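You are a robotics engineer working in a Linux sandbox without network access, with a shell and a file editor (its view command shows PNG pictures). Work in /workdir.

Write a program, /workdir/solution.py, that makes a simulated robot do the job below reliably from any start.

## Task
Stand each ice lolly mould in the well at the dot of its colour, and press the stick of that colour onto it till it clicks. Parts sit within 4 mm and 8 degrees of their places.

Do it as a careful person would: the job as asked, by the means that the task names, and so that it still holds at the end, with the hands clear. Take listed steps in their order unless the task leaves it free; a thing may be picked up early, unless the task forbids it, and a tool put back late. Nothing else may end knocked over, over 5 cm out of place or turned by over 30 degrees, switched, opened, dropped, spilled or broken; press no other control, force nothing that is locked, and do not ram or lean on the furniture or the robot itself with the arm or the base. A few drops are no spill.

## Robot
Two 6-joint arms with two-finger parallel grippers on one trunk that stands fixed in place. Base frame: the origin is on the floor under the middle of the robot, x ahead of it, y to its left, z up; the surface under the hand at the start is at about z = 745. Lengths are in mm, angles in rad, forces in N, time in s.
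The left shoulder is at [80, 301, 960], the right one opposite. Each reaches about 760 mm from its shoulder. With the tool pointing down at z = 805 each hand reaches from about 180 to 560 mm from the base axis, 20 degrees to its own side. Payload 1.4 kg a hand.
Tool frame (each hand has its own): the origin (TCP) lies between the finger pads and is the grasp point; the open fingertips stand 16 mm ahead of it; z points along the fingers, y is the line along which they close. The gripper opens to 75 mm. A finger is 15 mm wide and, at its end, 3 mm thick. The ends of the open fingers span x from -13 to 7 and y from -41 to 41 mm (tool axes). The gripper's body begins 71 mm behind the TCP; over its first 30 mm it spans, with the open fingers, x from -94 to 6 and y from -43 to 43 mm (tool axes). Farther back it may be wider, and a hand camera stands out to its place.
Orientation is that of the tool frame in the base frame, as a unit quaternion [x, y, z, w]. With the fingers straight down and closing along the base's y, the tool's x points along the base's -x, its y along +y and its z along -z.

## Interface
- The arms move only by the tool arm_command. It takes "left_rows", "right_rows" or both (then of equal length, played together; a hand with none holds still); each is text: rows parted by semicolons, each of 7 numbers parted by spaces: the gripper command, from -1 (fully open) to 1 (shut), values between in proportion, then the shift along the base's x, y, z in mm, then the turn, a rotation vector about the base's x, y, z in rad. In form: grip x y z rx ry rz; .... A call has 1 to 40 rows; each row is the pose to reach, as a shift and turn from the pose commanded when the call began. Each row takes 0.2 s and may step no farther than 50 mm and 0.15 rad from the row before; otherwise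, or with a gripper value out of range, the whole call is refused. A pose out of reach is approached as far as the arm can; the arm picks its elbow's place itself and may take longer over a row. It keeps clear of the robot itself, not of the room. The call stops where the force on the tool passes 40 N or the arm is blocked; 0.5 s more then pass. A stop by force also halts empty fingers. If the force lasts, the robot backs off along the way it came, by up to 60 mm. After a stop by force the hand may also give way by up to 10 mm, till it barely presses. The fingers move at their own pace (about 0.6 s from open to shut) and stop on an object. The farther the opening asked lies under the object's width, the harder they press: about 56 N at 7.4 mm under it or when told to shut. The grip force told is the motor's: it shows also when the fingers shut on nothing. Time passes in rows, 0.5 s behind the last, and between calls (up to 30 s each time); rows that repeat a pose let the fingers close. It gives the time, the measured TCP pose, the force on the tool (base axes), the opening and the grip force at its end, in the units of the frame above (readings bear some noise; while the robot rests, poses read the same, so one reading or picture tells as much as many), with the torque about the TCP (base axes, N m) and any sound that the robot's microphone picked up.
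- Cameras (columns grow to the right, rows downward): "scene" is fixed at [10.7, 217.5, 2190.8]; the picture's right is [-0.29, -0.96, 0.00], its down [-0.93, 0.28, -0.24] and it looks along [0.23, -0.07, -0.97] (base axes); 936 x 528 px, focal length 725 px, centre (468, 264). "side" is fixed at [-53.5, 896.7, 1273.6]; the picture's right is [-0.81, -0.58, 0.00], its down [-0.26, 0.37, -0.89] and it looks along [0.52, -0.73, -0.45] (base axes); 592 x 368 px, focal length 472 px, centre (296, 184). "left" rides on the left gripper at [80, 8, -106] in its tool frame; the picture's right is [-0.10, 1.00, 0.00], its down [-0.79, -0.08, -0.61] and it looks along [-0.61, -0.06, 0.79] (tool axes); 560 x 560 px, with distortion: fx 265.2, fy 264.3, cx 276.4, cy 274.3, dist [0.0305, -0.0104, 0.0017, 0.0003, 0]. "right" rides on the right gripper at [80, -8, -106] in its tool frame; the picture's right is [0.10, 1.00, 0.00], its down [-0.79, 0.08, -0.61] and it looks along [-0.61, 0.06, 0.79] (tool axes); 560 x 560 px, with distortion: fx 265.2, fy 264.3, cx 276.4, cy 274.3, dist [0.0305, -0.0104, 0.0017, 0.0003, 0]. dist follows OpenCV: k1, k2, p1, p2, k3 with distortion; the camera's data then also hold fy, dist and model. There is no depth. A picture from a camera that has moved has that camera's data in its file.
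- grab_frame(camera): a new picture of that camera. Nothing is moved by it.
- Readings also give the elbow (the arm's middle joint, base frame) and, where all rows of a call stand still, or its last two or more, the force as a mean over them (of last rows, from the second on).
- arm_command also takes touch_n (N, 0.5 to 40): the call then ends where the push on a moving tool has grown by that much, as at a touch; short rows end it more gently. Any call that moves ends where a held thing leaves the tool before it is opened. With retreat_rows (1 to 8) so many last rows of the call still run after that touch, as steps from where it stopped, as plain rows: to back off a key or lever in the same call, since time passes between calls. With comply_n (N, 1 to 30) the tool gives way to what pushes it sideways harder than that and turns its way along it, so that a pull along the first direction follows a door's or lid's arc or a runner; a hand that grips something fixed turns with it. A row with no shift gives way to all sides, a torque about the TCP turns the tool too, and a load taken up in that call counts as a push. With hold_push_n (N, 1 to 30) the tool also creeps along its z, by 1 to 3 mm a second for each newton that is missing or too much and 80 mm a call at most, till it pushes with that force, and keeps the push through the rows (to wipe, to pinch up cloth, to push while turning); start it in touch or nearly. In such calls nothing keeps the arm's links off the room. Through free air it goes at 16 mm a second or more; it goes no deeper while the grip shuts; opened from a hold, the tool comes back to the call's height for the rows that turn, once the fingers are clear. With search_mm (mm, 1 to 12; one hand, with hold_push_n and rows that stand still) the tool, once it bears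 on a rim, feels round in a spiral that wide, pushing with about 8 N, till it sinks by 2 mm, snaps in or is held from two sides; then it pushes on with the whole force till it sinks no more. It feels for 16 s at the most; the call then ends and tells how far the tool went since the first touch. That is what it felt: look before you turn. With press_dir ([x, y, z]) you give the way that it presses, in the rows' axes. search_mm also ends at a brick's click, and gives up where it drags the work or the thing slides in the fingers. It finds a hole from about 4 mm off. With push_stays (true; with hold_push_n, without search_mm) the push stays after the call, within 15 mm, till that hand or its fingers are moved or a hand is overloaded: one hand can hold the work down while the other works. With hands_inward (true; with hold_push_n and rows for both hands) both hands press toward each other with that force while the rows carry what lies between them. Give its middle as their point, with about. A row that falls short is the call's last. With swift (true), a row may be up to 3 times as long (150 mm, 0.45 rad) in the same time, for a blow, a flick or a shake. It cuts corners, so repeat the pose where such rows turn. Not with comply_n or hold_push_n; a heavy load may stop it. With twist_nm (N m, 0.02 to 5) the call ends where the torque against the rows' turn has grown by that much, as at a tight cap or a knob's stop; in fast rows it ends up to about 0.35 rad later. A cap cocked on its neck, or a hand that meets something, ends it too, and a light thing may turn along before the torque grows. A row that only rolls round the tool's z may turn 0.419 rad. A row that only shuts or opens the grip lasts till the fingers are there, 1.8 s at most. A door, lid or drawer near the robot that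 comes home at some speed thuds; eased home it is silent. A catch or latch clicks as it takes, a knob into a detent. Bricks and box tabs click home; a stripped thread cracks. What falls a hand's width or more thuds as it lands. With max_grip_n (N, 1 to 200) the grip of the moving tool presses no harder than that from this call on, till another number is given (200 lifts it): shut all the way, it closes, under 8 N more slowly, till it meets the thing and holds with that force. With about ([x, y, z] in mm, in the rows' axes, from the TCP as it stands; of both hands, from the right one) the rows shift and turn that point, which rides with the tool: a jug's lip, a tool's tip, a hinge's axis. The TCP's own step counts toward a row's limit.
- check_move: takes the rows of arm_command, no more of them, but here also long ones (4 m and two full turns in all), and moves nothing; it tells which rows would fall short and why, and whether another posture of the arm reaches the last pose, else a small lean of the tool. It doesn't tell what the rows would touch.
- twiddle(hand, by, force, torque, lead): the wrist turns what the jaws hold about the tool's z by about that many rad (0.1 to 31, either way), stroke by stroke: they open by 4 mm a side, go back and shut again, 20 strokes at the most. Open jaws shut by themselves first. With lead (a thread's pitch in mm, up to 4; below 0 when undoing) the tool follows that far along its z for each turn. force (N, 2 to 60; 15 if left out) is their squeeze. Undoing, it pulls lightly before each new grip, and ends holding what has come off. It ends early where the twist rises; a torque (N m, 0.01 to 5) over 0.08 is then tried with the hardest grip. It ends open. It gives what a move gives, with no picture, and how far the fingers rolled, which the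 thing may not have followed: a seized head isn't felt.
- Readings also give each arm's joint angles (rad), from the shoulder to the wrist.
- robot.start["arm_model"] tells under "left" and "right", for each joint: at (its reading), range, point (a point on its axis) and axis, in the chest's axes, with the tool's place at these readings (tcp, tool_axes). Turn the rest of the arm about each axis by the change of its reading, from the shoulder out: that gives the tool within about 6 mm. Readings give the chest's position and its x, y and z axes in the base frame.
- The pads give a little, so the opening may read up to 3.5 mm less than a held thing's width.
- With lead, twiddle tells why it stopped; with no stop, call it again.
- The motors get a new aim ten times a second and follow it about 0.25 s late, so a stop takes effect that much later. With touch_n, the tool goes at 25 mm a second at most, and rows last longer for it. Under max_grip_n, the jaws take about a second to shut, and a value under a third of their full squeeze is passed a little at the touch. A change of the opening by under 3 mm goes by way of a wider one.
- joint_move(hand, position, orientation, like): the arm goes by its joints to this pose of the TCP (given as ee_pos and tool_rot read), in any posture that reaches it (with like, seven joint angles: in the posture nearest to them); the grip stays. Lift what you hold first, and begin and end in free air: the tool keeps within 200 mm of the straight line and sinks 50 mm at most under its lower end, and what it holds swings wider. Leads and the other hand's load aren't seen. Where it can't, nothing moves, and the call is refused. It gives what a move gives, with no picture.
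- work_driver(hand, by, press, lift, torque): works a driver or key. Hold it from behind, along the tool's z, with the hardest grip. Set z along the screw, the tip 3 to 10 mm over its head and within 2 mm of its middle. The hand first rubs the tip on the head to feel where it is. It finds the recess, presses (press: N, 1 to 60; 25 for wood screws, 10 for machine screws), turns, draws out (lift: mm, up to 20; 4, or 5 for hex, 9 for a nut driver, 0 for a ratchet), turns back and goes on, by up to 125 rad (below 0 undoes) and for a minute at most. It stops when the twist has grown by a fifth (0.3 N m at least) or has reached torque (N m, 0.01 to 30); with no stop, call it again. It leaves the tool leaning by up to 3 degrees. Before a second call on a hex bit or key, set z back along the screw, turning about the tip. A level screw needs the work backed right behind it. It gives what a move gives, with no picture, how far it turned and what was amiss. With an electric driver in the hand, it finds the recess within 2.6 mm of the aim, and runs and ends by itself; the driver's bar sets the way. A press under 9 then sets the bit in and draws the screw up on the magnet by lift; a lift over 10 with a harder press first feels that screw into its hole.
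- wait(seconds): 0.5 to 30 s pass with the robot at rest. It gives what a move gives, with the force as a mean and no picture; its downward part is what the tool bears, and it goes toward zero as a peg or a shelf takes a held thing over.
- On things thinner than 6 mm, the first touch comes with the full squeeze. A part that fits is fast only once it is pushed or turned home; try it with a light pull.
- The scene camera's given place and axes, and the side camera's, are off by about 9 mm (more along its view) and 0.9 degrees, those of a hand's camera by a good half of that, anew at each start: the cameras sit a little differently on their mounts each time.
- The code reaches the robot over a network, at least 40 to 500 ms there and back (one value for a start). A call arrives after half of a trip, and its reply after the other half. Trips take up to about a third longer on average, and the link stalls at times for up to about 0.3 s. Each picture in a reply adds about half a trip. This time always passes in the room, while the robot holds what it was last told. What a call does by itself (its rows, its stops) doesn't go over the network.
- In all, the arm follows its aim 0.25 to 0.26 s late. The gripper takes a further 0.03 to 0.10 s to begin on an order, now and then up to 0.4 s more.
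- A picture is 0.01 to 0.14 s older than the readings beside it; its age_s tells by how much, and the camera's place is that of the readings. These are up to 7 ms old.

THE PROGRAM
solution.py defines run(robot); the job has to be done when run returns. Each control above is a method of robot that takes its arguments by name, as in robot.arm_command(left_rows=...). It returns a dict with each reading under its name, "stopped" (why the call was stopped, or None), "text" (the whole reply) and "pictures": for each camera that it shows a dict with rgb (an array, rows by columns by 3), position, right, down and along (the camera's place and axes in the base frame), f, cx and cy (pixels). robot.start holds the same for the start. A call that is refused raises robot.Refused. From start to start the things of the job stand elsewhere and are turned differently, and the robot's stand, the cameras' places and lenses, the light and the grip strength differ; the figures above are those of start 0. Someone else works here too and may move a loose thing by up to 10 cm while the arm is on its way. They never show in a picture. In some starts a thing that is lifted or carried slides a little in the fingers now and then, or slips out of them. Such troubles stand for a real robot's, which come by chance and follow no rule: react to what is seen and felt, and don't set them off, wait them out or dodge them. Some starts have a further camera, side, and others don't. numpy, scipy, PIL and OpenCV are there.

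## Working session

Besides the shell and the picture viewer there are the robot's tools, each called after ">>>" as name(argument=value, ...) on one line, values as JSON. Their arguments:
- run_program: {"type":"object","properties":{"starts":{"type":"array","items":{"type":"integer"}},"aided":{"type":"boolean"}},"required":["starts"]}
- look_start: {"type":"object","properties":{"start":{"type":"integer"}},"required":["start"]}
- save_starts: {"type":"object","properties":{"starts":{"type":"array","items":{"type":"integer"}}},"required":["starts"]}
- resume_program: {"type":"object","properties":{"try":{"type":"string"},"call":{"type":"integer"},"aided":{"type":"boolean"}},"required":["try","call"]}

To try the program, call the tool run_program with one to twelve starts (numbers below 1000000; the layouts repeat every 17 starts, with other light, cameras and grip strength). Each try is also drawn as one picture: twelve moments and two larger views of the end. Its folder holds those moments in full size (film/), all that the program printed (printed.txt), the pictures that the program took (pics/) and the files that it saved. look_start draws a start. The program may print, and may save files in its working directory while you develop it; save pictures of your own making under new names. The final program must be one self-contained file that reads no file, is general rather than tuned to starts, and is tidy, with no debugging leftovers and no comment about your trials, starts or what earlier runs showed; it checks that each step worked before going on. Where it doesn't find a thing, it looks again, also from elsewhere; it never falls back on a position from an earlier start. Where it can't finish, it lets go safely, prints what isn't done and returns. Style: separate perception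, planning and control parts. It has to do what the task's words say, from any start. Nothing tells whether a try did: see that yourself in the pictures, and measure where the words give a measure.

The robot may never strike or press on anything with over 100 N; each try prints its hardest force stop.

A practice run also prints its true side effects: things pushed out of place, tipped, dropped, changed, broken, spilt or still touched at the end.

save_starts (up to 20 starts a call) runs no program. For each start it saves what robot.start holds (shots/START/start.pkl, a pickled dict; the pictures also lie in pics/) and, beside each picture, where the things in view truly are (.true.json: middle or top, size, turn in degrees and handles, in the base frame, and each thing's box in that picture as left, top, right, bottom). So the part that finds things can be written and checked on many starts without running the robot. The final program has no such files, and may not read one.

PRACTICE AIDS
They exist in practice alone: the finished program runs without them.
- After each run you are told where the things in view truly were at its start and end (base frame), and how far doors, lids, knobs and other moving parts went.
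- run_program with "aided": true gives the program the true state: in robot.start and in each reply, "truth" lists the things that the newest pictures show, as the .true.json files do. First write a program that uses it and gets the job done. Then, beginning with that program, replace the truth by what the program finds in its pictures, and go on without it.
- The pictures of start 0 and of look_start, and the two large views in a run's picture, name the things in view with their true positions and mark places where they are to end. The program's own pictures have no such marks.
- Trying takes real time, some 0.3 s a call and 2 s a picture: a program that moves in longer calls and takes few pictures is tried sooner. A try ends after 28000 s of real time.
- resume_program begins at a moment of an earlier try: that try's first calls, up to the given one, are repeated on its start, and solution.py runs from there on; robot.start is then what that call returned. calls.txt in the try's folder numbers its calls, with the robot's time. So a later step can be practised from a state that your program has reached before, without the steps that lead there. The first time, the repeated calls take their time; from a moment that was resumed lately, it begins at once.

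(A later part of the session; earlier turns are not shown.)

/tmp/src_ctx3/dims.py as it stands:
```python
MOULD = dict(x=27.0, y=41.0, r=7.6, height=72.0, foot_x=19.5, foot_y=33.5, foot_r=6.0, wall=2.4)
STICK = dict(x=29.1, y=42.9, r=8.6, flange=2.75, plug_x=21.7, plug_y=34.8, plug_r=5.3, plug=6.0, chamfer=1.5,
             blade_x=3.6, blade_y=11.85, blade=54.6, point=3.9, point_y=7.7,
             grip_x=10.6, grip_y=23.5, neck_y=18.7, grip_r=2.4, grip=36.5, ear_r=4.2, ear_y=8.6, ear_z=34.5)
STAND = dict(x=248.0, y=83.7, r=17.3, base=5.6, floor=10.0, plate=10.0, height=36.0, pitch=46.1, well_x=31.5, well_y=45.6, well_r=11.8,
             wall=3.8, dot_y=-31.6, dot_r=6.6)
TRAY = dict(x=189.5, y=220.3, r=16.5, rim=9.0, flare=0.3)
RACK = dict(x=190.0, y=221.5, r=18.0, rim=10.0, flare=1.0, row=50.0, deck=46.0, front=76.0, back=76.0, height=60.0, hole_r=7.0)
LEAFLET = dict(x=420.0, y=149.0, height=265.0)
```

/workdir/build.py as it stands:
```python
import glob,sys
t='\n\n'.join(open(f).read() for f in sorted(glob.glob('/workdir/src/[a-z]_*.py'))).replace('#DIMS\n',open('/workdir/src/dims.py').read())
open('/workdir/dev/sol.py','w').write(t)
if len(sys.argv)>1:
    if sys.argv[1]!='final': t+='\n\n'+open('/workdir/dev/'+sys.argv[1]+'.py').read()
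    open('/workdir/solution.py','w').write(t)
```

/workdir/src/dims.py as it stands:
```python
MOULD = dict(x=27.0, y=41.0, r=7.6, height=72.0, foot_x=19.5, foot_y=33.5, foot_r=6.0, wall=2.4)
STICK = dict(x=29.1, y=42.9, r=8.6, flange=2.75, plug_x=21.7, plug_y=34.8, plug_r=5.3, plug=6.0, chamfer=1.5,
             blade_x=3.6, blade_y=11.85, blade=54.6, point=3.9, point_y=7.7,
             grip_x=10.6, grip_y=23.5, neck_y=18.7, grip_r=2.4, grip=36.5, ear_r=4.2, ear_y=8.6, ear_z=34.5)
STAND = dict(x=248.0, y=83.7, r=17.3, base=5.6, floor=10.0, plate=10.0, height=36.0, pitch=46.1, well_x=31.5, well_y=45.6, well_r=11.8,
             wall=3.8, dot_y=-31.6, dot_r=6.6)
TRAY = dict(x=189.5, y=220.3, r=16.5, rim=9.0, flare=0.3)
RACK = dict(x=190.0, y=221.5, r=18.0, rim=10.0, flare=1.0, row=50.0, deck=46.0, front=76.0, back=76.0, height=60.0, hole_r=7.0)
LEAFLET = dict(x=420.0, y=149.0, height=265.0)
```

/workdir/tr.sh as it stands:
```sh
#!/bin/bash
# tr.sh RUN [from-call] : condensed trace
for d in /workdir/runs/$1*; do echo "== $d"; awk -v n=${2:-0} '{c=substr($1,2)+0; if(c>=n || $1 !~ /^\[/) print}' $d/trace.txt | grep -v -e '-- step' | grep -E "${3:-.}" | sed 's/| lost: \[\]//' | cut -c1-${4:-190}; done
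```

```bash
cd /workdir; cat src/g_planner.py
```

```text
# ======================================================================================
# Planning: routes, picks, hand-overs and places
# ======================================================================================

PARKED = {h: inverse(h, tool_pose((185, 540 * s, 1010), rad(62 * s), rad(12)))[0] for h, s in SIDE.items()}
EASY_JOINTS = np.array([0.0, 0.2, 0.1, -0.9, 0.0, 0.0])
JOINT_LEVERS = np.array([450, 450, 350, 220, 180, 110])
ENTRY_HEIGHT = {"mould": 88.0, "stick": 98.0}
MOST_LEAN = {"mould": 1.3, "stick": 0.8}
SPARE = 10.0
LEAST_GAPS = (1.5, 0.5, -1.5)
HANDOVER_COST, ASIDE_COST = 4.0, 8.0
LIFT_STEP = np.array([8, 8, 5, 0.14, 0.14, 0.2] * 2 + [14])

Pick = namedtuple("Pick", "hand grasp cost least")
Seating = namedtuple("Seating", "way cost")
Handover = namedtuple("Handover", "grasp meeting cost")
Laying = namedtuple("Laying", "place cost")


class Planner:
    """Chooses poses and paths from what the world model holds; it moves nothing."""

    def __init__(self, world):
        self.world = world
        self.random, self.failures = np.random.default_rng(1), []
        self.turns = pose(Rotation.random(1500, random_state=2).as_matrix())

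    # ---- what an arm can do

    def reach(self, hand, poses):
        """True joint angles for tool poses, and the room that they and their readings leave."""
        joints, room = inverse(hand, poses)
        return joints, np.minimum(room, joint_room(joints - self.world.tools[hand].offsets))

    def obstacles(self, *without):
        world = self.world
        things = [(t.shape, t.pose, 0 if t.sure else 6) for t in world.fixtures + world.parts if t.found and t not in without]
        return things + [(SHELF_SHAPE, np.eye(4), 4)] + [(UNSEEN_SHAPE, np.eye(4), 0)] * (not world.surveyed)

    def gaps(self, bodies, obstacles, enough=12.0):
        return np.minimum(clearance(bodies, obstacles, enough), table_clearance(bodies))

    def arm_gaps(self, hand, joints, opening, obstacles, enough=12.0):
        bodies = gripper_bodies(hand, forward(hand, joints), opening) + link_bodies(hand, joints)[1:]
        return self.gaps(bodies, obstacles, enough)

    def rate_stations(self, hand, stations, obstacles, least):
        """The cost of going through some stations (tool poses, opening), for each of an array of options."""
        solved = [self.reach(hand, poses) for poses, _ in stations]
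        room = np.min([r for _, r in solved], 0)
        gap = np.min([table_clearance(gripper_bodies(hand, poses, opening)) for poses, opening in stations], 0)
        for (joints, _), (_, opening) in zip(solved, stations):
            alive = (gap > least - 3) & (room > 0)
            if alive.any():
                gap[alive] = np.minimum(gap[alive], self.arm_gaps(hand, joints[alive], np.broadcast_to(opening, gap.shape)[alive], obstacles, 8.0))
        awkward = (((solved[0][0] - EASY_JOINTS) / (9, 2, 3, 1.5, 1.3, 3)) ** 2).sum(-1)
        return (barrier(room, 0.03, 100) + shortfall(np.maximum(room, 0), 0.25, 1.5) + awkward
                + barrier(np.where(room > 0, gap, np.minimum(gap, -4)), least) + shortfall(np.maximum(gap, least), 8, 4))

    # ---- routes through free air

    def route(self, hand, goal, opening, high):
        """Joint angles that lead from the present ones to the goal, clear of everything; or None.

        A high route also keeps over the height of the loose things, which may have been moved.
        """
        world, tool = self.world, self.world.tools[hand]
        load = world.held(hand)
        obstacles = self.obstacles(*load) + world.arm_bodies(OTHER[hand])

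        def gaps(joints):
            gap = self.arm_gaps(hand, joints, opening, obstacles, 22.0)
            for part in load:
                gap = np.minimum(gap, self.gaps([(part.shape, forward(hand, joints) @ part.local, 0)], obstacles, 22.0))
            return gap

        def length(a, b):
            return np.linalg.norm((a - b) * JOINT_LEVERS, axis=-1)

        def heights(joints):
            T = forward(hand, joints)
            return table_clearance(gripper_bodies(hand, T, opening) + [(part.shape, T @ part.local, 0) for part in load])

        ends = np.array([tool.joints, goal])
        end_gaps, end_heights = gaps(ends), heights(ends)

        def passable(joints):
            away = length(joints[:, None], ends)
            clear = gaps(joints) >= np.minimum(20, (end_gaps - 1.5 + 0.2 * away).min(1))
            return clear & (heights(joints) >= high * np.minimum(88, (end_heights - 4 + 0.25 * away).min(1)))

        nodes = [ends]
        for T in forward(hand, ends):
            inward = unit(np.array([60, 300 * SIDE[hand], 0]) - T[:3, 3] * (1, 1, 0))
            moves = [up * UP + back * inward for up in (0, 45, 100, 170) for back in (0, 60, 140)][1:] + [-b * T[:3, 2] for b in (40, 90)]
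            nodes.append(inverse(hand, pose(p=moves) @ T)[0])
        mixed = np.linspace(*ends, 40) + self.random.normal(size=(40, 6)) * (0.3, 0.3, 0.3, 0.3, 0.2, 0.2) + (0, -0.35, 0.1, 0, 0, 0)
        nodes = np.vstack(nodes + [mixed, PARKED[hand]])
        nodes[2:] = np.clip(nodes[2:], JOINT_LOW + 0.1, JOINT_HIGH - 0.1)
        nodes = np.vstack([ends, nodes[2:][passable(nodes[2:])]])
        lengths, checked = length(nodes[:, None], nodes) + 25, set()
        for _ in range(150):
            previous = shortest_path(lengths, indices=1, return_predecessors=True)[1]
            if previous[0] < 0:
                return None
            way = [0]
            while way[-1] != 1:
                way.append(previous[way[-1]])
            for i, j in zip(way, way[1:]):
                if (i, j) not in checked and not passable(np.linspace(nodes[i], nodes[j], int(lengths[i, j] / 14) + 2)).all():
                    lengths[i, j] = lengths[j, i] = 0
                    break
                checked.add((i, j))
            else:
                return nodes[way[1:]]
        return None

    def vantage(self, thing, eyes, goal=None):
        """An empty hand and its joint angles for a near, clear look at a thing, square to the looks from some eyes; or None.

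        A held thing is looked at where it will be once its tool has got to the goal.
        """
        world, best = self.world, (np.inf, None)
        points = carry(thing.pose if goal is None else goal @ thing.local, thing.shape.cloud[::len(thing.shape.cloud) // 50])
        centre = (points.min(0) + points.max(0)) / 2
        yaw, tilt, roll, distance = (self.random.uniform(a, b, 4000) for a, b in ((-2.4, 2.4), (0, 1.4), (-1.6, 1.6), (190, 430)))
        sights = tool_pose((0, 0, 0), yaw, tilt) @ turn(2, roll)
        tools = pose(p=centre - (distance + thing.shape.radius - 50)[:, None] * sights[:, :3, 2]) @ sights @ turn(1, 0.27) @ shift(-80, 0, 106)
        alike = sum((sights[:, :3, 2] @ unit(centre - eye)) ** 2 for eye in eyes)
        for hand in (h for h in HANDS if not world.held(h)):
            other = world.tools[OTHER[hand]]
            stations = [other.pose] if goal is None else [other.pose, goal @ shift(z=-STANDOFF), shift(z=-40) @ goal, goal]
            arms = [gripper_bodies(other.hand, T, other.gap, 10) + link_bodies(other.hand, inverse(other.hand, T)[0], 10) for T in stations]
            joints, room = self.reach(hand, tools)
            travel = np.linalg.norm((joints - world.tools[hand].joints) * JOINT_LEVERS, axis=1)
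            costs = np.where(room > 0.1, distance / 100 + 3 * alike + travel / 1200, np.inf)
            costs[table_clearance(gripper_bodies(hand, tools, OPEN)) < 30] = np.inf
            order, clear = np.argsort(costs)[:np.isfinite(costs).sum()], []
            while len(order) and len(clear) < 30:
                some, order = order[:100], order[100:]
                bodies = gripper_bodies(hand, tools[some], OPEN) + link_bodies(hand, joints[some])[1:]
                clear += list(some[clearance(bodies, self.obstacles() + sum(arms, []), 23.0, 22.0) > 22])
            screens = world.bodies(thing) + [(shape, T, 2) for shape, T, _ in arms[-1]]
            for k in clear[:50]:
                cost = costs[k] + 4 * blocked((tools[k] @ MOUNTS[hand])[:3, 3], points, screens).mean()
                best = min(best, (cost, (hand, joints[k])), key=lambda option: option[0])
        return best[1]

    # ---- picking up

    def rate_picks(self, part, hand, grasps, least):
        """The cost of reaching a part with each of the grasps; what failed before is shunned."""
        tools, obstacles = part.pose @ grasps["pose"], self.obstacles(part)
        costs = self.rate_stations(hand, [(tools @ shift(z=-back), grasps["opening"]) for back in (0, 14, 32, STANDOFF)], obstacles, least)
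        costs += shortfall(np.clip(self.reach(hand, shift(z=60) @ tools)[1], -0.1, 1), 0.1, 1.0)
        for failed in self.failures:
            mm, angle = apart(failed, tools)
            costs += 4 * np.exp(-(mm / 20) ** 2 - (angle / 0.5) ** 2)
        return costs

    def refine(self, part, hand, grasps, least, rounds, extra=lambda grasps: 0, step=GENE_STEP):
        """The grasps, each changed a little to make its pick cheaper."""
        def cost_of(genes):
            tried = make_grasps(part.kind, genes)
            costs = tried["cost"] + self.rate_picks(part, hand, tried, least)
            near = costs < 1.06 * IMPOSSIBLE
            costs[~near] += 3 * IMPOSSIBLE
            if near.any():
                costs[near] += own_cost(part.kind, tried[near]) + extra(tried[near])
            return costs

        genes, costs = climb(self.random, grasps["genes"], cost_of, step, rounds)
        grasps = make_grasps(part.kind, genes)
        grasps["cost"] = costs
        return grasps

    def picks(self, part, hand, askew, least):
        """The grasps that a hand can take or nearly take on a part where it lies, with their costs."""
        grasps = grasps_of(part.kind, askew)
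        tools = part.pose @ grasps["pose"]
        grasps = grasps[(self.reach(hand, tools)[1] > -0.15) & (table_clearance(gripper_bodies(hand, tools, grasps["opening"])) > -9)]
        if len(grasps):
            grasps["cost"] += self.rate_picks(part, hand, grasps, least)
        return grasps

    def lift(self, part, hand, T, local, width, slack=0.0):
        """Tool poses from T on that draw a held part out from where it lies, and their cost; or None.

        The genes are two shifts and turns about the TCP, and how far the way up then leans back toward the arm.
        A part that is plugged into something goes straight out.
        """
        place, obstacles = T @ local, self.obstacles(part)
        axis = carry(place, np.outer(np.linspace(part.shape.low[2] + 8, part.shape.centre[2], 30), UP))
        around = [(shape, U, margin) for shape, U, margin in obstacles if place[2, 2] < 0.9 or shape.distance(carry(inv(U), axis)).min() > 0.5]
        plugged = len(around) < len(obstacles)
        way = 74 * (place[:3, 2] if plugged else UP)
        least = min(2.0, self.gaps([(part.shape, place[None], 0)], around)[0]) - 1.0 - slack

        def legs(genes, counts):
            found = [np.broadcast_to(T, (len(genes), 1, 4, 4))]
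            rise = np.c_[way - np.outer(np.abs(genes[:, 12]), unit(T[:3, 2] * (1, 1, 0))), np.zeros((len(genes), 3))]
            for move, count in zip((genes[:, :6], genes[:, 6:12], rise), counts):
                v, start = move[:, None] * np.linspace(0, 1, count + 1)[1:, None], found[-1][:, -1:]
                turned = Rotation.from_rotvec(v[..., 3:].reshape(-1, 3)).as_matrix().reshape(-1, count, 3, 3)
                found.append(pose(turned @ start[..., :3, :3], start[..., :3, 3] + v[..., :3]))
            return np.concatenate(found[1:], 1)

        def cost_of(genes):
            tools = legs(genes, (6, 6, 14))
            joints, room = self.reach(hand, tools[:, 1::2])
            part_gaps = self.gaps([(part.shape, tools.reshape(-1, 4, 4) @ local, 0)], around, 5.0).reshape(len(genes), -1)
            gaps = self.arm_gaps(hand, joints.reshape(-1, 6), width, obstacles, 4.0).reshape(len(genes), -1)
            faults = (np.maximum(least - part_gaps, 0).sum(1) + np.maximum(-slack - gaps, 0).sum(1) + 200 * np.maximum(0.01 - room, 0).sum(1))
            return (barrier(-faults, 0) + shortfall(np.maximum(part_gaps, 0), 5, 2).mean(1) + shortfall(np.maximum(gaps, 0), 4, 2).mean(1)
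                    + shortfall(np.maximum(room.min(1), 0), 0.12, 1) + np.linalg.norm(genes / LIFT_STEP, axis=1) / 8)

        genes = np.outer((0,) if plugged else (0, 20, 45), np.eye(13)[12])
        costs = cost_of(genes)
        for count, rounds in ((3, 5), (6, 14)):
            if costs.min() > (1.2 if count == 3 else IMPOSSIBLE) and not plugged:
                tried = 2 * LIFT_STEP * self.random.normal(size=(30 * count, 13)) * (self.random.random((30 * count, 13)) < 0.5)
                genes = np.vstack([genes, tried + 9 * np.eye(13)[2]])
                genes, costs = climb(self.random, genes[np.argsort(cost_of(genes))[:count]], cost_of, LIFT_STEP, rounds, 10)
        return (legs(genes[[costs.argmin()]], (1, 1, 1))[0], costs.min()) if costs.min() < IMPOSSIBLE else None

    def options(self, part, hand, effort, finals):
        """Good grasps for a hand on a part, each with what it is likely to cost to get the part onto its seat."""
        least = LEAST_GAPS[effort]
        picks = np.concatenate([self.picks(part, hand, askew, least) for askew in (False, True)])
        if not len(picks):
            return picks
        seeds = varied(picks, 10)
        if effort:
            seeds = varied(self.refine(part, hand, varied(picks, 70, 0.3), least, 10, step=1.6 * GENE_STEP), 16, 0.2)
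        if not finals:
            return self.refine(part, hand, seeds, least, 8)
        best = {h: grasps["cost"].min() if len(grasps) else IMPOSSIBLE for h, grasps in finals.items()}

        def onward(grasps):
            passed = np.where(np.isin(grasps["hold"], PASSING_HOLDS[part.kind]), HANDOVER_COST + best[OTHER[hand]], IMPOSSIBLE)
            return np.minimum(self.seatings(part, hand, grasps)[0], np.minimum(passed, ASIDE_COST + min(best.values())))

        picks = picks[picks["cost"] < 1.03 * IMPOSSIBLE]
        if len(picks):
            picks["cost"] += onward(picks)
        return self.refine(part, hand, np.concatenate([seeds, varied(picks, 6)]), least, 8, onward)

    def fetch(self, part, effort=0, aside=False):
        """The best pick of a part that leads on to its seat, or only out of the way; or None."""
        finals = None if aside else {h: self.finals(part, h) for h in HANDS}
        options = [(h, grasp) for h in HANDS if not self.world.held(h) for grasp in varied(self.options(part, h, effort, finals), 6, 0.3)]
        best = None
        for hand, grasp in sorted(options, key=lambda option: option[1]["cost"])[:8]:
            if grasp["cost"] + 0.5 > (best.cost if best else IMPOSSIBLE):
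                break
            lift = self.lift(part, hand, part.pose @ grasp["pose"], inv(grasp["pose"]), grasp["width"], 0.5 - LEAST_GAPS[effort])
            if lift and (best is None or grasp["cost"] + lift[1] < best.cost):
                best = Pick(hand, grasp, grasp["cost"] + lift[1], LEAST_GAPS[effort])
        return best

    def adjust(self, part, pick):
        """A pick's grasp, fitted to what a near look has shown; or None."""
        genes = pick.grasp["genes"]
        grasp = self.refine(part, pick.hand, pick.grasp[None], pick.least - 0.5, 6,
                            lambda grasps: 0.15 * (((grasps["genes"] - genes) / (GENE_STEP + 1e-9)) ** 2).sum(1), 0.5 * GENE_STEP)[0]
        return grasp if grasp["cost"] < IMPOSSIBLE else None

    # ---- putting down

    def seatings(self, part, hand, grasps, least=1.5):
        """For each grasp, the cost of setting the part on its seat and which way round it then goes."""
        frame, local = self.world.seat(part)
        costs = np.full((2, len(grasps)), 2 * IMPOSSIBLE)
        fit = (grasps["hold"] < SEATING_HOLDS) & (grasps["held"][:, 2, 2] < -0.2)
        for k, way in enumerate(WAYS_ROUND if fit.any() else ()):
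            tools, width = frame.pose @ local @ way @ grasps["held"][fit], grasps["width"][fit]
            stations = [(tools, width + SPARE)] + [(shift(z=h) @ tools, width) for h in (35, ENTRY_HEIGHT[part.kind])]
            stations += [(tools @ shift(z=-back), width + SPARE) for back in (15, 40)]
            lean = np.arccos(np.clip(-tools[:, 2, 2], -1, 1))
            end_on = ramp(unit(tools[:, :3, :3] @ MOUNTS[hand][:3, 3])[:, 2], 0.88, 1)
            costs[k, fit] = (self.rate_stations(hand, stations, self.obstacles(part), least) + 1.5 * grasps["hold"][fit] + end_on
                             + 3 * (lean / MOST_LEAN[part.kind]) ** 2 + barrier(MOST_LEAN[part.kind] + 0.1 * (1.5 - least) - lean, 0))
        return costs.min(0), costs.argmin(0)

    def finals(self, part, hand):
        """The grasps with which a hand can set a part on its seat, with their costs."""
        grasps = grasps_of(part.kind)
        grasps = varied(grasps[grasps["hold"] < SEATING_HOLDS], 150, 0.12)
        grasps["cost"] += self.seatings(part, hand, grasps)[0]
        return grasps[grasps["cost"] < IMPOSSIBLE]

    def in_the_way(self, part):
        """The loose parts that lie where a part has to go."""
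        frame, local = self.world.seat(part)
        path = [(part.shape, np.array([frame.pose @ local @ shift(z=z) for z in (0, 35, 70)]), 0)]
        return [other for other in self.world.parts if other.found and other is not part and other.parent is None
                and clearance(path, [(other.shape, other.pose, 0)]).min() < 14]

    def free_place(self, part, hand, grasp):
        """A resting pose for a held part on a free spot of the table that both hands reach; or None."""
        rests = RESTS[part.kind]
        if part.kind == "stick":
            rests = rests[np.abs(rests[:, 2, 2]) < 0.5]
        rests = np.concatenate([rests, HALF_TURN @ rests, rests @ HALF_TURN])
        spots = np.array(list(itertools.product(range(250, 460, 40), range(-360, 480, 40), [0])), float)
        for shape, T, _ in self.world.bodies(part):
            spots = spots[shape.distance(carry(inv(T), spots + (TABLE_Z + 15) * UP)) > 68]
        poses = (pose(p=spots)[:, None] @ rests).reshape(-1, 4, 4)
        poses[:, 2, 3] += TABLE_Z + 1 - carry(poses, part.shape.corners[::2])[..., 2].min(1)
        centres = carry(poses, part.shape.centre[None])[:, 0]
        poses[:, :2, 3] += poses[:, :2, 3] - centres[:, :2]
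        costs = np.linalg.norm(centres[:, :2] - (350, 0.5 * self.world.stand.pose[1, 3]), axis=1) / 90
        costs += (centres[:, 2] - TABLE_Z) / 4 if part.kind == "stick" else 8 * (poses[:, 2, 2] < 0.9)
        costs += barrier(self.reach(hand, poses @ grasp["held"])[1], 0.1)
        order = np.argsort(costs)[:min(6000, (costs < IMPOSSIBLE).sum())]
        order = order[table_clearance(gripper_bodies(hand, poses[order] @ grasp["held"], grasp["width"] + 16)) > 0][:300]
        if not len(order):
            return None
        tools = poses[order] @ grasp["held"]
        stations = [(T, grasp["width"] + 16) for T in (tools, shift(z=50) @ tools, tools @ shift(z=-40))]
        costs = costs[order] + self.rate_stations(hand, stations, self.obstacles(part), 0)
        return poses[order[costs.argmin()]] if costs.min() < IMPOSSIBLE else None

    # ---- from one hand to the other

    def takers(self, hand, grasp, options):
        """Those options for the other hand that keep clear of a hand's grasp, coming and going."""
        options = options[options["held"][:, :3, 2] @ grasp["held"][:3, 2] < 0.4]
        options["opening"] = np.minimum(options["width"] + 20, OPEN)
        gap = np.full(len(options), 12.0)
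        for back, away in ((0, 0), (20, 0), (STANDOFF, 0), (0, 20), (0, 45)):
            alive = gap > 3
            if alive.any():
                giving = gripper_bodies(hand, grasp["held"] @ shift(z=-away), grasp["width"] + (0 if back else 14))
                taking = gripper_bodies(OTHER[hand], options["held"][alive] @ shift(z=-back), options["width" if away else "opening"][alive])
                gap[alive] = np.minimum(gap[alive], clearance(taking, giving, 12.0, 3))
        options["cost"] += shortfall(gap, 11, 5)
        return options[gap > 3]

    def meeting(self, part, hand, grasp, taken):
        """A pose of the part in the air where both hands can hold it, and its cost; or None."""
        places = np.array(list(itertools.product((320, 390), (-90, 0, 90), (880, 940))), float)
        poses = (pose(p=places)[:, None] @ self.turns).reshape(-1, 4, 4)
        costs = (poses[:, 2, 3] - 880) / 200
        holds = ((hand, grasp["held"]), (OTHER[hand], taken["held"]))
        for (h, G), back in itertools.product(holds, (0, STANDOFF)):
            joints, room = self.reach(h, poses @ G @ shift(z=-back))
            costs = costs + 0.3 * (((joints - EASY_JOINTS) / (3, 2, 2, 1.5, 1.3, 2.2)) ** 2).sum(1)
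            poses, costs = poses[room > 0.15], costs[room > 0.15]
        order = np.argsort(costs)[:80]
        if not len(order):
            return None
        poses, costs, obstacles, arms = poses[order], costs[order], self.obstacles(part), {}
        for h, G in holds:
            joints = inverse(h, poses @ G)[0]
            arms[h] = (gripper_bodies(h, poses @ G, 40.0), link_bodies(h, joints))
            for back in (0, STANDOFF):
                costs += barrier(self.arm_gaps(h, inverse(h, poses @ G @ shift(z=-back))[0], 50.0, obstacles, 25.0), 20)
        for h in HANDS:
            costs += barrier(clearance(arms[h][1], arms[OTHER[h]][0] + arms[OTHER[h]][1]), 15)
        return (poses[costs.argmin()], costs.min()) if costs.min() < IMPOSSIBLE else None

    def handover(self, part, hand, grasp, count, finals):
        """The first of so many hand-overs that end in a grasp fit for the seat; or None."""
        options = finals[OTHER[hand]]
        if count > 1:
            spare = grasps_of(part.kind)
            options = varied(spare[np.isin(spare["hold"], PASSING_HOLDS[part.kind])], 120, 0.4)
        best = None
        for taken in varied(self.takers(hand, grasp, options), 4, 0.5):
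            if best and taken["cost"] + HANDOVER_COST > best.cost:
                break
            rest = self.handover(part, OTHER[hand], taken, count - 1, finals) if count > 1 else Handover(None, None, 0)
            meeting = rest and self.meeting(part, hand, grasp, taken)
            if meeting:
                found = Handover(taken, meeting[0], HANDOVER_COST - 1 + taken["cost"] + 0.5 * meeting[1] + rest.cost)
                best = found if best is None or found.cost < best.cost else best
        return best

    def onward(self, part, hand, aside=False):
        """What to do next with a held part: a Seating, a Handover or a Laying; or None."""
        grasp, moves = grasp_as_held(part, self.world.tools[hand].gap + 1), []
        if not aside:
            costs, ways = self.seatings(part, hand, grasp[None], 0.0)
            if costs[0] < IMPOSSIBLE:
                return Seating(WAYS_ROUND[ways[0]], costs[0])
            finals = {h: self.finals(part, h) for h in HANDS}
            for count in (1, 2) if part.kind == "stick" or part.pose[2, 2] < 0.9 else ():
                move = None if moves else self.handover(part, hand, grasp, count, finals)
                moves += [move] * bool(move)
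        if not moves:
            place = self.free_place(part, hand, grasp)
            moves += [Laying(place, ASIDE_COST)] * (place is not None)
        return moves[0] if moves else None
```

```bash
cd /workdir; rm -f dev/stop; python3 build.py w_job; ls runs | tail -5; du -sh runs; free -m
```

```text
019_start7
020_start1
020_start3
020_start6
020_start7
1.7G	runs
               total        used        free      shared  buff/cache   available
Mem:            3984         347        3450          13         411        3637
Swap:              0           0           0
```

>>> run_program(starts=[0,2,9,10], aided=true)

```text
start 0: the program ran to its end; ended at 857 s after 394 calls; force stops 0; side effects: none; picture: runs/021_start0/film.png
truly, at the start (base frame, mm): white lolly stand middle [525.0, 227.0, 763.0], turned -82.0 degrees; red lolly mould middle [561.0, 514.0, 785.0], turned -86.0 degrees; orange lolly mould middle [354.0, 552.0, 781.0], turned -132.0 degrees; yellow lolly mould middle [561.0, 456.0, 785.0], turned -88.0 degrees; green lolly mould middle [379.0, 318.0, 781.0], turned -61.0 degrees; blue lolly mould middle [337.0, 403.0, 781.0], turned 46.0 degrees; red lolly stick middle [436.0, 26.0, 766.0], turned -74.0 degrees; orange lolly stick middle [568.0, -48.0, 802.0], turned -90.0 degrees; yellow lolly stick middle [429.0, -72.0, 773.0], turned 84.0 degrees; green lolly stick middle [336.0, -22.0, 762.0], turned 79.0 degrees; blue lolly stick middle [568.0, 2.0, 802.0], turned -90.0 degrees; teal tray middle [511.0, 485.0, 751.0], turned -90.0 degrees
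truly, at the end (base frame, mm): white lolly stand middle [525.0, 227.0, 763.0], turned -82.0 degrees; red lolly mould middle [512.0, 318.0, 791.0], turned -80.0 degrees; orange lolly mould middle [518.0, 272.0, 791.0], turned -82.0 degrees; yellow lolly mould middle [525.0, 227.0, 791.0], turned -81.0 degrees; green lolly mould middle [532.0, 181.0, 791.0], turned -81.0 degrees; blue lolly mould middle [538.0, 135.0, 791.0], turned 98.0 degrees; red lolly stick middle [513.0, 318.0, 818.0], turned -80.0 degrees; orange lolly stick middle [518.0, 272.0, 819.0], turned -81.0 degrees; yellow lolly stick middle [525.0, 227.0, 819.0], turned 98.0 degrees; green lolly stick middle [532.0, 181.0, 818.0], turned -81.0 degrees; blue lolly stick middle [538.0, 135.0, 818.0], turned -82.0 degrees; teal tray middle [511.0, 485.0, 751.0], turned -90.0 degrees
All five moulds stand in their wells, with their sticks clicked on.

start 2: the program crashed; ended at 1786 s after 736 calls; force stops 0; side effects: lolly stick orange is still touched; picture: runs/021_start2/film.png
truly, at the start (base frame, mm): white lolly stand middle [500.0, -12.0, 763.0], turned -115.0 degrees; red lolly mould middle [551.0, 282.0, 785.0], turned 80.0 degrees; orange lolly mould middle [529.0, 422.0, 781.0], turned 79.0 degrees; yellow lolly mould middle [561.0, 206.0, 785.0], turned -88.0 degrees; green lolly mould middle [344.0, 154.0, 781.0], turned -27.0 degrees; blue lolly mould middle [492.0, 291.0, 785.0], turned 93.0 degrees; red lolly stick middle [326.0, -312.0, 757.0], turned 180.0 degrees; orange lolly stick middle [610.0, -542.0, 762.0], turned 96.0 degrees; yellow lolly stick middle [505.0, -345.0, 771.0], turned -138.0 degrees; green lolly stick middle [363.0, -292.0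, 762.0], turned 104.0 degrees; blue lolly stick middle [561.0, -250.0, 802.0], turned -90.0 degrees; grey tray middle [511.0, -275.0, 775.0], turned -90.0 degrees; teal tray middle [511.0, 235.0, 751.0], turned -90.0 degrees
truly, at the end (base frame, mm): white lolly stand middle [480.0, 10.0, 763.0], turned -131.0 degrees; red lolly mould middle [540.0, 79.0, 791.0], turned 50.0 degrees; orange lolly mould middle [507.0, 48.0, 859.0], turned 48.0 degrees; yellow lolly mould middle [479.0, 9.0, 791.0], turned -131.0 degrees; green lolly mould middle [449.0, -25.0, 791.0], turned -132.0 degrees; blue lolly mould middle [326.0, 53.0, 764.0], turned 15.0 degrees; red lolly stick middle [540.0, 79.0, 818.0], turned -130.0 degrees; orange lolly stick middle [507.0, 47.0, 887.0], turned 47.0 degrees; yellow lolly stick middle [479.0, 9.0, 819.0], turned -128.0 degrees; green lolly stick middle [449.0, -25.0, 818.0], turned -133.0 degrees; blue lolly stick middle [334.0, 26.0, 766.0], turned -165.0 degrees; teal tray middle [511.0, 235.0, 751.0], turned -90.0 degrees; ice lolly leaflet middle [746.0, -36.0, 878.0], turned -92.0 degrees; grey tray middle [485.0, -302.0, 775.0], turned -88.0 degrees
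 left arm has no free way
Trouble: the left arm has no free way
Trouble: the left arm has no free way
Trouble: the left arm has no free way
Trouble: the left arm has no free way
Trouble: the left arm has no free way
Trouble: the left arm has no free way
Trouble: the left arm has no free way
Trouble: the left arm has no free way
Trouble: the left arm has no free way
Trouble: the left arm has no free way
Trouble: the left arm has no free way
Trouble: the left arm has no free way
Trouble: the left arm has no free way
Trouble: the left arm has no free way
Trouble: the left arm has no free way
Trouble: the left arm has no free way
Trouble: the left arm has no free way
Trouble: the left arm has no free way
Trouble: the left arm has no free way
Trouble: the left arm has no free way
Trouble: the left arm has no free way
Trouble: the left arm has no free way
Trouble: the left arm has no free way
Trouble: the left arm has no free way
Trouble: the left arm has no free way
Trouble: the left arm has no free way
Trouble: the left arm has no free way
Trouble: the left arm has no free way
Trouble: the left arm has no free way
Trouble: the left arm has no free way
Trouble: the left arm has no free way
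Trouble: the left arm has no free way
Trouble: the left arm has no free way
Trouble: the left arm has no free way
Trouble: the left arm has no free way
Trouble: the left arm has no free way
Trouble: the left arm has no free way
Trouble: the left arm has no free way
Trouble: the left arm has no free way
Trouble: the left arm has no free way
Trouble: the left arm has no free way
Trouble: the left arm has no free way
Trouble: the left arm has no free way
Trouble: the left arm has no free way
Traceback (most recent call last):
  File "solution.py", line 2428, in run
    tracer.drive(globals(),robot)
    ~~~~~~~~~~~~^^^^^^^^^^^^^^^^^
  File "/workdir/dev/tracer.py", line 129, in drive
    try: job.run()
         ~~~~~~~^^
  File "solution.py", line 2415, in run
    self.skills.park(hand)
    ~~~~~~~~~~~~~~~~^^^^^^
  File "solution.py", line 2041, in park
    self.travel(hand, PARKED[hand])
    ~~~~~~~~~~~^^^^^^^^^^^^^^^^^^^^
  File "solution.py", line 2032, in travel
    raise Trouble(f"the {hand} arm has no free way")
<run_path>.Trouble: the left arm has no free way

start 9: the program ran to its end; ended at 1172 s after 504 calls; force stops 0; side effects: none; picture: runs/021_start9/film.png
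truly, at the start (base frame, mm): white lolly stand middle [501.0, 185.0, 763.0], turned -95.0 degrees; red lolly mould middle [731.0, 484.0, 781.0], turned 175.0 degrees; orange lolly mould middle [432.0, 510.0, 785.0], turned -1.0 degrees; yellow lolly mould middle [534.0, 405.0, 785.0], turned 125.0 degrees; green lolly mould middle [444.0, 382.0, 785.0], turned 91.0 degrees; blue lolly mould middle [412.0, 437.0, 785.0], turned -87.0 degrees; red lolly stick middle [461.0, -75.0, 802.0], turned -90.0 degrees; orange lolly stick middle [601.0, -178.0, 762.0], turned 63.0 degrees; yellow lolly stick middle [239.0, -67.0, 762.0], turned 151.0 degrees; green lolly stick middle [497.0, 9.0, 772.0], turned 117.0 degrees; blue lolly stick middle [604.0, -89.0, 766.0], turned 1.0 degrees; teal tray middle [462.0, 441.0, 751.0], turned -84.0 degrees; grey tray middle [511.0, -75.0, 775.0], turned -90.0 degrees
truly, at the end (base frame, mm): white lolly stand middle [501.0, 185.0, 763.0], turned -95.0 degrees; red lolly mould middle [510.0, 276.0, 791.0], turned 84.0 degrees; orange lolly mould middle [506.0, 230.0, 791.0], turned -95.0 degrees; yellow lolly mould middle [502.0, 185.0, 791.0], turned 85.0 degrees; green lolly mould middle [498.0, 138.0, 791.0], turned 85.0 degrees; blue lolly mould middle [494.0, 92.0, 791.0], turned -95.0 degrees; red lolly stick middle [510.0, 276.0, 819.0], turned -96.0 degrees; orange lolly stick middle [506.0, 230.0, 818.0], turned 86.0 degrees; yellow lolly stick middle [502.0, 185.0, 819.0], turned 86.0 degrees; green lolly stick middle [498.0, 138.0, 819.0], turned 86.0 degrees; blue lolly stick middle [494.0, 92.0, 819.0], turned 84.0 degrees; teal tray middle [462.0, 441.0, 751.0], turned -84.0 degrees
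Trouble: the fingers don't get round the red mould
Trouble: the blue stick isn't seen where it was expected
Trouble: the blue stick isn't seen where it was expected
All five moulds stand in their wells, with their sticks clicked on.

start 10: the program ran to its end; ended at 936 s after 388 calls; force stops 0; side effects: none; picture: runs/021_start10/film.png
truly, at the start (base frame, mm): white lolly stand middle [516.0, 130.0, 763.0], turned -90.0 degrees; red lolly mould middle [568.0, 434.0, 785.0], turned -86.0 degrees; orange lolly mould middle [507.0, 579.0, 781.0], turned -91.0 degrees; yellow lolly mould middle [610.0, 382.0, 785.0], turned -104.0 degrees; green lolly mould middle [505.0, 321.0, 785.0], turned -143.0 degrees; blue lolly mould middle [370.0, 478.0, 781.0], turned -13.0 degrees; red lolly stick middle [430.0, -131.0, 766.0], turned -136.0 degrees; orange lolly stick middle [561.0, -150.0, 802.0], turned -90.0 degrees; yellow lolly stick middle [324.0, -287.0, 762.0], turned -115.0 degrees; green lolly stick middle [371.0, -48.0, 762.0], turned -74.0 degrees; blue lolly stick middle [559.0, -42.0, 802.0], turned 127.0 degrees; teal tray middle [521.0, 373.0, 751.0], turned -89.0 degrees; grey tray middle [511.0, -125.0, 775.0], turned -90.0 degrees
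truly, at the end (base frame, mm): white lolly stand middle [516.0, 130.0, 763.0], turned -90.0 degrees; red lolly mould middle [516.0, 222.0, 791.0], turned -88.0 degrees; orange lolly mould middle [516.0, 176.0, 791.0], turned -89.0 degrees; yellow lolly mould middle [516.0, 130.0, 791.0], turned -90.0 degrees; green lolly mould middle [517.0, 84.0, 791.0], turned -91.0 degrees; blue lolly mould middle [517.0, 38.0, 791.0], turned -89.0 degrees; red lolly stick middle [517.0, 222.0, 818.0], turned 92.0 degrees; orange lolly stick middle [516.0, 176.0, 819.0], turned -89.0 degrees; yellow lolly stick middle [516.0, 130.0, 818.0], turned 92.0 degrees; green lolly stick middle [517.0, 84.0, 819.0], turned 89.0 degrees; blue lolly stick middle [517.0, 38.0, 819.0], turned 90.0 degrees
All five moulds stand in their wells, with their sticks clicked on.
```

```bash
cd /workdir; ./tr.sh 021_start2 0 'PICK|TROUBLE|HOME|SURVEY|SEARCH|found|HANDOVER|LAY|EXAM|!!|lost: \[.+\]' 200 | awk '!/no free way/ || c++<3' | head -150
```

```text
== /workdir/runs/021_start2
[22 t50 r105] SURVEY rm1.04 om1.21 ym1.14 gm1.18 bm1.24 rs1.05 os1.18 ys1.17 gs1.20 bs1.21[]
[22 t50 r117] PICK red mould left h0 ah5 mis1/-0 sp17 c0.8 total 1.7 least 1.5 tooltilt 23 at [553. 276. 785.] tilt 0 true [551.0, 282.0, 785.0] tilt 0
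[51 t122 r205]   HOME red mould [0.8 0.  0.9] true [539.0, 72.0, 791.0] tilt 0
[51 t122 r206] PICK orange mould left h0 ah3 mis0/1 sp19 c1.1 total 2.0 least 1.5 tooltilt 23 at [533. 415. 781.] tilt 0 true [529.0, 422.0, 781.0] tilt 0
[78 t169 r270]   HOME orange mould [0.4 0.1 1.3] true [519.0, 29.0, 791.0] tilt 0
[78 t169 r274] PICK yellow mould left h0 ah2 mis1/-0 sp16 c1.1 total 2.0 least 1.5 tooltilt 25 at [562. 199. 785.] tilt 0 true [561.0, 206.0, 785.0] tilt 0
[103 t214 r334]   HOME yellow mould [ 0.6 -0.   1. ] true [499.0, -12.0, 791.0] tilt 0
[103 t214 r338] PICK green mould right h0 ah8 mis0/1 sp21 c1.2 total 2.2 least 1.5 tooltilt 20 at [343. 151. 781.] tilt 1 true [344.0, 154.0, 781.0] tilt 0
[128 t261 r399]   HOME green mould [0.7 0.1 1.7] true [480.0, -54.0, 791.0] tilt 0
[128 t261 r402] PICK blue mould left h0 ah5 mis-0/-2 sp18 c1.4 total 2.3 least 1.5 tooltilt 31 at [494. 285. 784.] tilt 0 true [492.0, 291.0, 785.0] tilt 0
[157 t313 r470]   HOME blue mould [0.7 0.5 1.2] true [461.0, -96.0, 791.0] tilt 0
[157 t313 r477] PICK orange stick right h5 ah4 mis-8/1 sp15 c7.2 total 8.2 least 1.5 tooltilt 43 at [ 600. -553.  762.] tilt 107 true [610.0, -542.0, 762.0] tilt 106
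[176 t352 r510] HANDOVER orange stick from right h0 ah4 mis-0/0 sp20 c5.0 cost 8.3
[206 t410 r601]   !! None snap
[211 t415 r615]   HOME orange stick [0.2 0.3 0.2] true [519.0, 30.0, 819.0] tilt 0
[211 t415 r622] PICK green stick left h5 ah4 mis-1/1 sp14 c6.6 total 7.6 least 1.5 tooltilt 43 at [ 354. -299.  763.] tilt 104 true [363.0, -292.0, 762.0] tilt 103
[226 t445 r669] HANDOVER green stick from left h0 ah5 mis0/0 sp20 c1.4 cost 5.1
[253 t499 r783]   !! None snap
[258 t504 r795]   HOME green stick [0.3 0.2 0.9] true [481.0, -54.0, 818.0] tilt 0
[258 t504 r797] PICK red stick right h5 ah2 mis1/-0 sp13 c6.5 total 6.7 least 1.5 tooltilt 2 at [ 309. -319.  765.] tilt 105 true [318.0, -312.0, 762.0] tilt 106
[271 t528 r825] HANDOVER red stick from right h0 ah6 mis0/-0 sp20 c1.7 cost 5.4
[303 t590 r941]   !! None snap
[308 t595 r953]   HOME red stick [0.3 0.2 0.6] true [539.0, 71.0, 818.0] tilt 0
[308 t595 r958] PICK blue stick right h0 ah4 mis-1/1 sp17 c0.9 total 0.9 least 1.5 tooltilt 13 at [ 552. -258.  804.] tilt 1 true [561.0, -250.0, 802.0] tilt 0
[336 t651 r1051]   !! None snap
[341 t656 r1063]   HOME blue stick [0.5 0.4 0.9] true [461.0, -95.0, 818.0] tilt 0
[341 t656 r1090] SEARCH red mould
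[368 t745 r1181]   found red mould 1.17 at [537.  64. 791.] tilt 1 true [539.0, 71.0, 791.0] tilt 0
[368 t745 r1183] PICK yellow stick right h0 ah9 mis-9/10 sp19 c11.3 total 11.8 least 1.5 tooltilt 10 at [ 495. -354.  771.] tilt 93 true [505.0, -345.0, 771.0] tilt 94
[381 t772 r1217] HANDOVER yellow stick from right h4 ah5 mis-0/-0 sp20 c0.5 cost 10.6
[394 t802 r1267]   look left yellow stick:True 1.3mm 0.7d | lost: ['rack']
[396 t809 r1280]   look scene  | lost: ['rack']
[397 t809 r1284] HANDOVER yellow stick from left h0 ah5 mis0/0 sp20 c2.6 cost 6.0
[426 t865 r1387]   !! None snap
[431 t870 r1397]   HOME yellow stick [0.3 0.5 0.9] true [500.0, -12.0, 818.0] tilt 0
[431 t870 r1400] PICK blue stick right h0 ah4 mis-2/-1 sp16 c0.4 total 1.4 least 1.5 tooltilt 23 at [ 456. -102.  820.] tilt 2 true [461.0, -95.0, 818.0] tilt 0
[441 t892 r1422] PICK blue stick right h0 ah5 mis-5/10 sp19 c1.1 total 2.2 least 1.5 tooltilt 27 at [ 456. -101.  820.] tilt 2 true [461.0, -95.0, 818.0] tilt 0
[448 t908 r1437] LAY blue stick at [332.   -7.3 766.5]
[455 t920 r1468] PICK blue mould right h1 ah3 mis2/0 sp17 c2.5 total 2.5 least 1.5 tooltilt 12 at [ 460. -104.  790.] tilt 2 true [326.0, 53.0, 764.0] tilt 87
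[457 t928 r1477]   look right blue mould:False 0.1mm 0.0d | lost: ['green mould', 'yellow stick', 'green stick', 'blue mould']
[457 t928 r1477] TROUBLE the blue mould isn't seen where it was expected
[460 t935 r1485]   look right green mould:False 2.4mm 0.3d | lost: ['red mould', 'yellow mould', 'blue mould', 'yellow stick', 'green stick', 'green mould']
[462 t938 r1490]   look right yellow stick:False 1.3mm 0.3d | lost: ['orange mould', 'yellow mould', 'green stick', 'yellow stick']
[464 t942 r1496]   look right green stick:False 1.5mm 0.2d | lost: ['stand', 'orange mould', 'yellow mould', 'green mould', 'blue mould', 'yellow stick', 'green stick']
[464 t942 r1496] SEARCH red mould
[467 t950 r1505]   look scene  | lost: ['stand', 'red mould', 'blue mould', 'yellow stick', 'green stick']
[468 t950 r1507]   look side  | lost: ['blue mould', 'yellow stick', 'green stick']
[476 t966 r1528]   look left  | lost: ['blue mould']
[479 t975 r1539]   look right  | lost: ['green mould', 'blue mould', 'yellow stick', 'green stick']
[481 t978 r1544]   look right  | lost: ['green mould', 'blue mould', 'green stick']
[483 t982 r1550]   look right  | lost: ['yellow mould', 'green mould', 'blue mould', 'green stick']
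[485 t986 r1557]   look right  | lost: ['green mould', 'blue mould', 'green stick']
[489 t1000 r1576]   found red mould 1.08 at [538.  69. 794.] tilt 0 true [541.0, 78.0, 791.0] tilt 0
[489 t1000 r1576] SEARCH orange mould
[492 t1009 r1585]   look scene  | lost: ['green mould', 'blue mould', 'green stick']
[493 t1009 r1586]   look side  | lost: ['yellow mould', 'green mould', 'blue mould', 'green stick']
[496 t1016 r1595]   look left orange mould:True 3.5mm 5.2d | lost: ['blue mould', 'green stick']
[498 t1024 r1607]   found orange mould 1.14 at [508.  35. 794.] tilt 0 true [511.0, 44.0, 791.0] tilt 0
[498 t1024 r1607] SEARCH yellow stick
[500 t1031 r1616]   look scene  | lost: ['green mould', 'blue mould', 'green stick']
[501 t1031 r1618]   look side  | lost: ['yellow mould', 'green mould', 'blue mould', 'green stick']
[506 t1050 r1641]   look left yellow stick:True 2.0mm 3.0d | lost: ['green stick']
[509 t1062 r1655]   look right yellow stick:None 1.4mm 0.2d | lost: ['green mould', 'blue mould']
[512 t1076 r1674]   look left yellow stick:None 0.4mm 0.1d | lost: ['green mould']
[515 t1090 r1692]   found yellow stick 0.78 at [475.   4. 825.] tilt 175 true [480.0, 10.0, 818.0] tilt 0
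[515 t1090 r1702] PICK yellow stick left h4 ah5 mis1/0 sp14 c0.6 total 1.8 least 1.5 tooltilt 31 at [475.   4. 825.] tilt 175 true [480.0, 10.0, 818.0] tilt 0
[519 t1115 r1725]   look left yellow stick:True 3.5mm 8.2d | lost: ['green mould', 'blue mould']
[521 t1118 r1730]   look left yellow stick:None 0.4mm 0.1d | lost: ['blue mould']
[530 t1129 r1747]   look left yellow stick:None 0.0mm 0.0d | lost: ['yellow mould', 'green mould', 'blue mould']
[530 t1129 r1747] EXAMINE yellow stick
[533 t1133 r1759]   look left  | lost: ['yellow mould', 'blue mould', 'green stick']
[535 t1140 r1774]   look right yellow stick:None 2.2mm 0.4d | lost: ['yellow mould', 'green mould']
[538 t1148 r1790]   look right yellow stick:None 0.4mm 0.3d | lost: ['yellow mould']
[538 t1148 r1790] LAY yellow stick at [245.1 -84.9 767.8]
[543 t1166 r1818]   look left yellow stick:None 0.0mm 0.0d | lost: ['yellow mould', 'blue mould']
[547 t1171 r1827]   look left yellow stick:None 1.0mm 0.2d | lost: ['yellow mould', 'green mould', 'blue mould']
[547 t1171 r1832] SEARCH yellow mould
[549 t1183 r1841]   look scene  | lost: ['yellow mould', 'green mould', 'blue mould']
[550 t1183 r1843]   look side  | lost: ['yellow mould', 'green mould', 'blue mould']
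[554 t1197 r1864]   look right yellow mould:True 3.1mm 3.3d | lost: ['blue mould', 'yellow stick']
[554 t1197 r1867]   found yellow mould 1.08 at [ 220. -110.  768.] tilt 88 true [226.0, -106.0, 764.0] tilt 87
[554 t1197 r1875] SEARCH green stick
[556 t1213 r1893]   look scene  | lost: ['green mould', 'blue mould']
[557 t1213 r1895]   look side  | lost: ['green mould', 'blue mould']
[561 t1223 r1908]   look left green stick:None 1.3mm 0.2d | lost: ['blue mould']
[563 t1230 r1918]   look left green stick:None 0.6mm 0.1d | lost: ['blue mould']
[571 t1247 r1943]   look left  | lost: ['blue mould']
[574 t1256 r1955]   look right  | lost: ['blue mould']
[576 t1259 r1959]   look right  | lost: ['blue mould']
[578 t1263 r1965]   look right  | lost: ['blue mould']
[580 t1267 r1970]   look right  | lost: ['blue mould']
[584 t1285 r1992]   look left green stick:None 1.0mm 0.2d | lost: ['blue mould']
[587 t1298 r2006]   look right green stick:True 4.4mm 3.8d | lost: ['blue mould']
[587 t1298 r2006]   found green stick 0.68 at [448. -29. 815.] tilt 173 true [449.0, -25.0, 818.0] tilt 0
[587 t1298 r2006] SEARCH green mould
[592 t1316 r2024]   look scene  | lost: ['blue mould']
[593 t1316 r2026]   look side  | lost: ['blue mould']
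[596 t1324 r2038]   look left green mould:True 1.9mm 9.5d | lost: ['blue mould']
[599 t1333 r2048]   look left green mould:True 0.8mm 1.1d | lost: ['blue mould']
[599 t1333 r2050]   found green mould 1.07 at [445. -33. 795.] tilt 1 true [449.0, -25.0, 791.0] tilt 0
[599 t1333 r2054] PICK green stick left h4 ah5 mis-3/0 sp14 c0.7 total 1.7 least 1.5 tooltilt 28 at [450. -31. 817.] tilt 174 true [449.0, -25.0, 818.0] tilt 0
[601 t1345 r2063]   look left green stick:None 0.6mm 0.1d | lost: ['blue mould']
[601 t1345 r2063] TROUBLE the green stick isn't seen where it was expected
[601 t1345 r2063] SEARCH green stick
[604 t1352 r2070]   look scene  | lost: ['blue mould']
[605 t1352 r2072]   look side  | lost: ['blue mould']
[614 t1369 r2094]   look left  | lost: ['blue mould']
[617 t1378 r2105]   look right  | lost: ['blue mould']
[619 t1381 r2110]   look right  | lost: ['blue mould']
[621 t1385 r2116]   look right  | lost: ['blue mould']
[623 t1388 r2122]   look right  | lost: ['blue mould']
[627 t1407 r2149]   look right green stick:True 1.2mm 1.1d | lost: ['blue mould']
[627 t1407 r2153]   found green stick 1.24 at [444. -33. 818.] tilt 1 true [449.0, -25.0, 818.0] tilt 0
[627 t1407 r2162] PICK yellow mould left h0 ah8 mis2/7 sp19 c3.8 total 4.2 least 1.5 tooltilt 30 at [ 221. -107.  766.] tilt 86 true [226.0, -106.0, 764.0] tilt 87
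[631 t1435 r2189]   look left yellow mould:True 2.5mm 1.4d | lost: ['blue mould']
[633 t1437 r2194]   look left yellow mould:True 1.1mm 0.6d | lost: ['blue mould']
[637 t1442 r2201]   look left yellow mould:True 0.9mm 0.2d | lost: ['blue mould']
[639 t1443 r2207]   look left yellow mould:True 4.3mm 4.3d | lost: ['blue mould']
[646 t1460 r2242]   look left stand:True 0.9mm 0.1d; yellow mould:True 0.9mm 0.8d; relerr [-2.2  4.4  2.1] | lost: ['blue mould']
[647 t1460 r2246]   look right stand:None 1.3mm 0.1d; yellow mould:True 6.6mm 1.7d; relerr [0.8 1.2 1.9] | lost: ['blue mould']
[649 t1463 r2253]   look left stand:True 1.3mm 0.2d; yellow mould:True 3.4mm 1.4d; relerr [-1.9  3.1  2.6] | lost: ['blue mould']
[650 t1463 r2255]   look right stand:None 0.3mm 0.0d; yellow mould:True 3.9mm 1.4d; relerr [0.1 1.1 2.6] | lost: ['blue mould']
[660 t1477 r2275]   look left stand:True 0.6mm 0.1d; yellow mould:True 1.4mm 0.6d | lost: ['blue mould']
[661 t1477 r2277]   look right stand:None 0.8mm 0.1d; yellow mould:True 1.7mm 0.7d | lost: ['blue mould', 'orange stick']
[661 t1477 r2277]   HOME yellow mould [0.1 2.7 1. ] true [479.0, 9.0, 791.0] tilt 0
[664 t1484 r2285]   look left orange stick:True 0.3mm 0.1d | lost: ['blue mould']
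[664 t1484 r2297] SEARCH blue mould
[668 t1508 r2323]   look scene  | lost: ['blue mould']
[669 t1508 r2325]   look side  | lost: ['blue mould']
[675 t1527 r2344]   found blue mould 1.18 at [324.  48. 764.] tilt 89 true [326.0, 53.0, 764.0] tilt 87
[675 t1527 r2355] PICK blue mould right h0 ah5 mis-0/0 sp20 c3.9 total 5.3 least 1.5 tooltilt 52 at [324.  48. 764.] tilt 89 true [326.0, 53.0, 764.0] tilt 87
[679 t1552 r2376] TROUBLE the blue mould isn't seen where it was expected
[679 t1552 r2382] SEARCH blue mould
[688 t1580 r2408]   found blue mould 1.19 at [324.  47. 766.] tilt 84 true [326.0, 53.0, 764.0] tilt 87
[688 t1580 r2421] PICK blue mould right h0 ah7 mis-3/4 sp21 c3.7 total 5.1 least 1.5 tooltilt 54 at [324.  47. 766.] tilt 84 true [326.0, 53.0, 764.0] tilt 87
[693 t1611 r2452] TROUBLE the blue mould isn't seen where it was expected
[693 t1611 r2457] SEARCH blue mould
[702 t1640 r2493]   found blue mould 1.22 at [323.  47. 765.] tilt 86 true [326.0, 53.0, 764.0] tilt 87
[702 t1640 r2504] PICK blue mould right h0 ah8 mis0/1 sp19 c3.8 total 5.2 least 1.5 tooltilt 53 at [323.  47. 765.] tilt 86 true [326.0, 53.0, 764.0] tilt 87
[707 t1667 r2531] TROUBLE the blue mould isn't seen where it was expected
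[707 t1667 r2537] SEARCH blue mould
[715 t1694 r2568]   found blue mould 1.20 at [324.  48. 764.] tilt 89 true [326.0, 53.0, 764.0] tilt 87
[715 t1694 r2587] PICK blue mould right h0 ah5 mis-1/1 sp19 c4.0 total 5.4 least 1.5 tooltilt 52 at [324.  48. 764.] tilt 89 true [326.0, 53.0, 764.0] tilt 87
[719 t1726 r2613] TROUBLE the blue mould isn't seen where it was expected
[719 t1726 r2677] PICK orange mould left h0 ah11 mis-2/0 sp11 c3.9 total 5.0 least -1.5 tooltilt 23 at [507.  36. 794.] tilt 1 true [510.0, 44.0, 791.0] tilt 0
[736 t1786 r2731] LAY orange mould at [250. -80. 746.]
[736 t1786 r2734] TROUBLE the left arm has no free way
[736 t1786 r2734] LAY orange mould at [250. -80. 746.]
[736 t1786 r2737] TROUBLE the left arm has no free way
```

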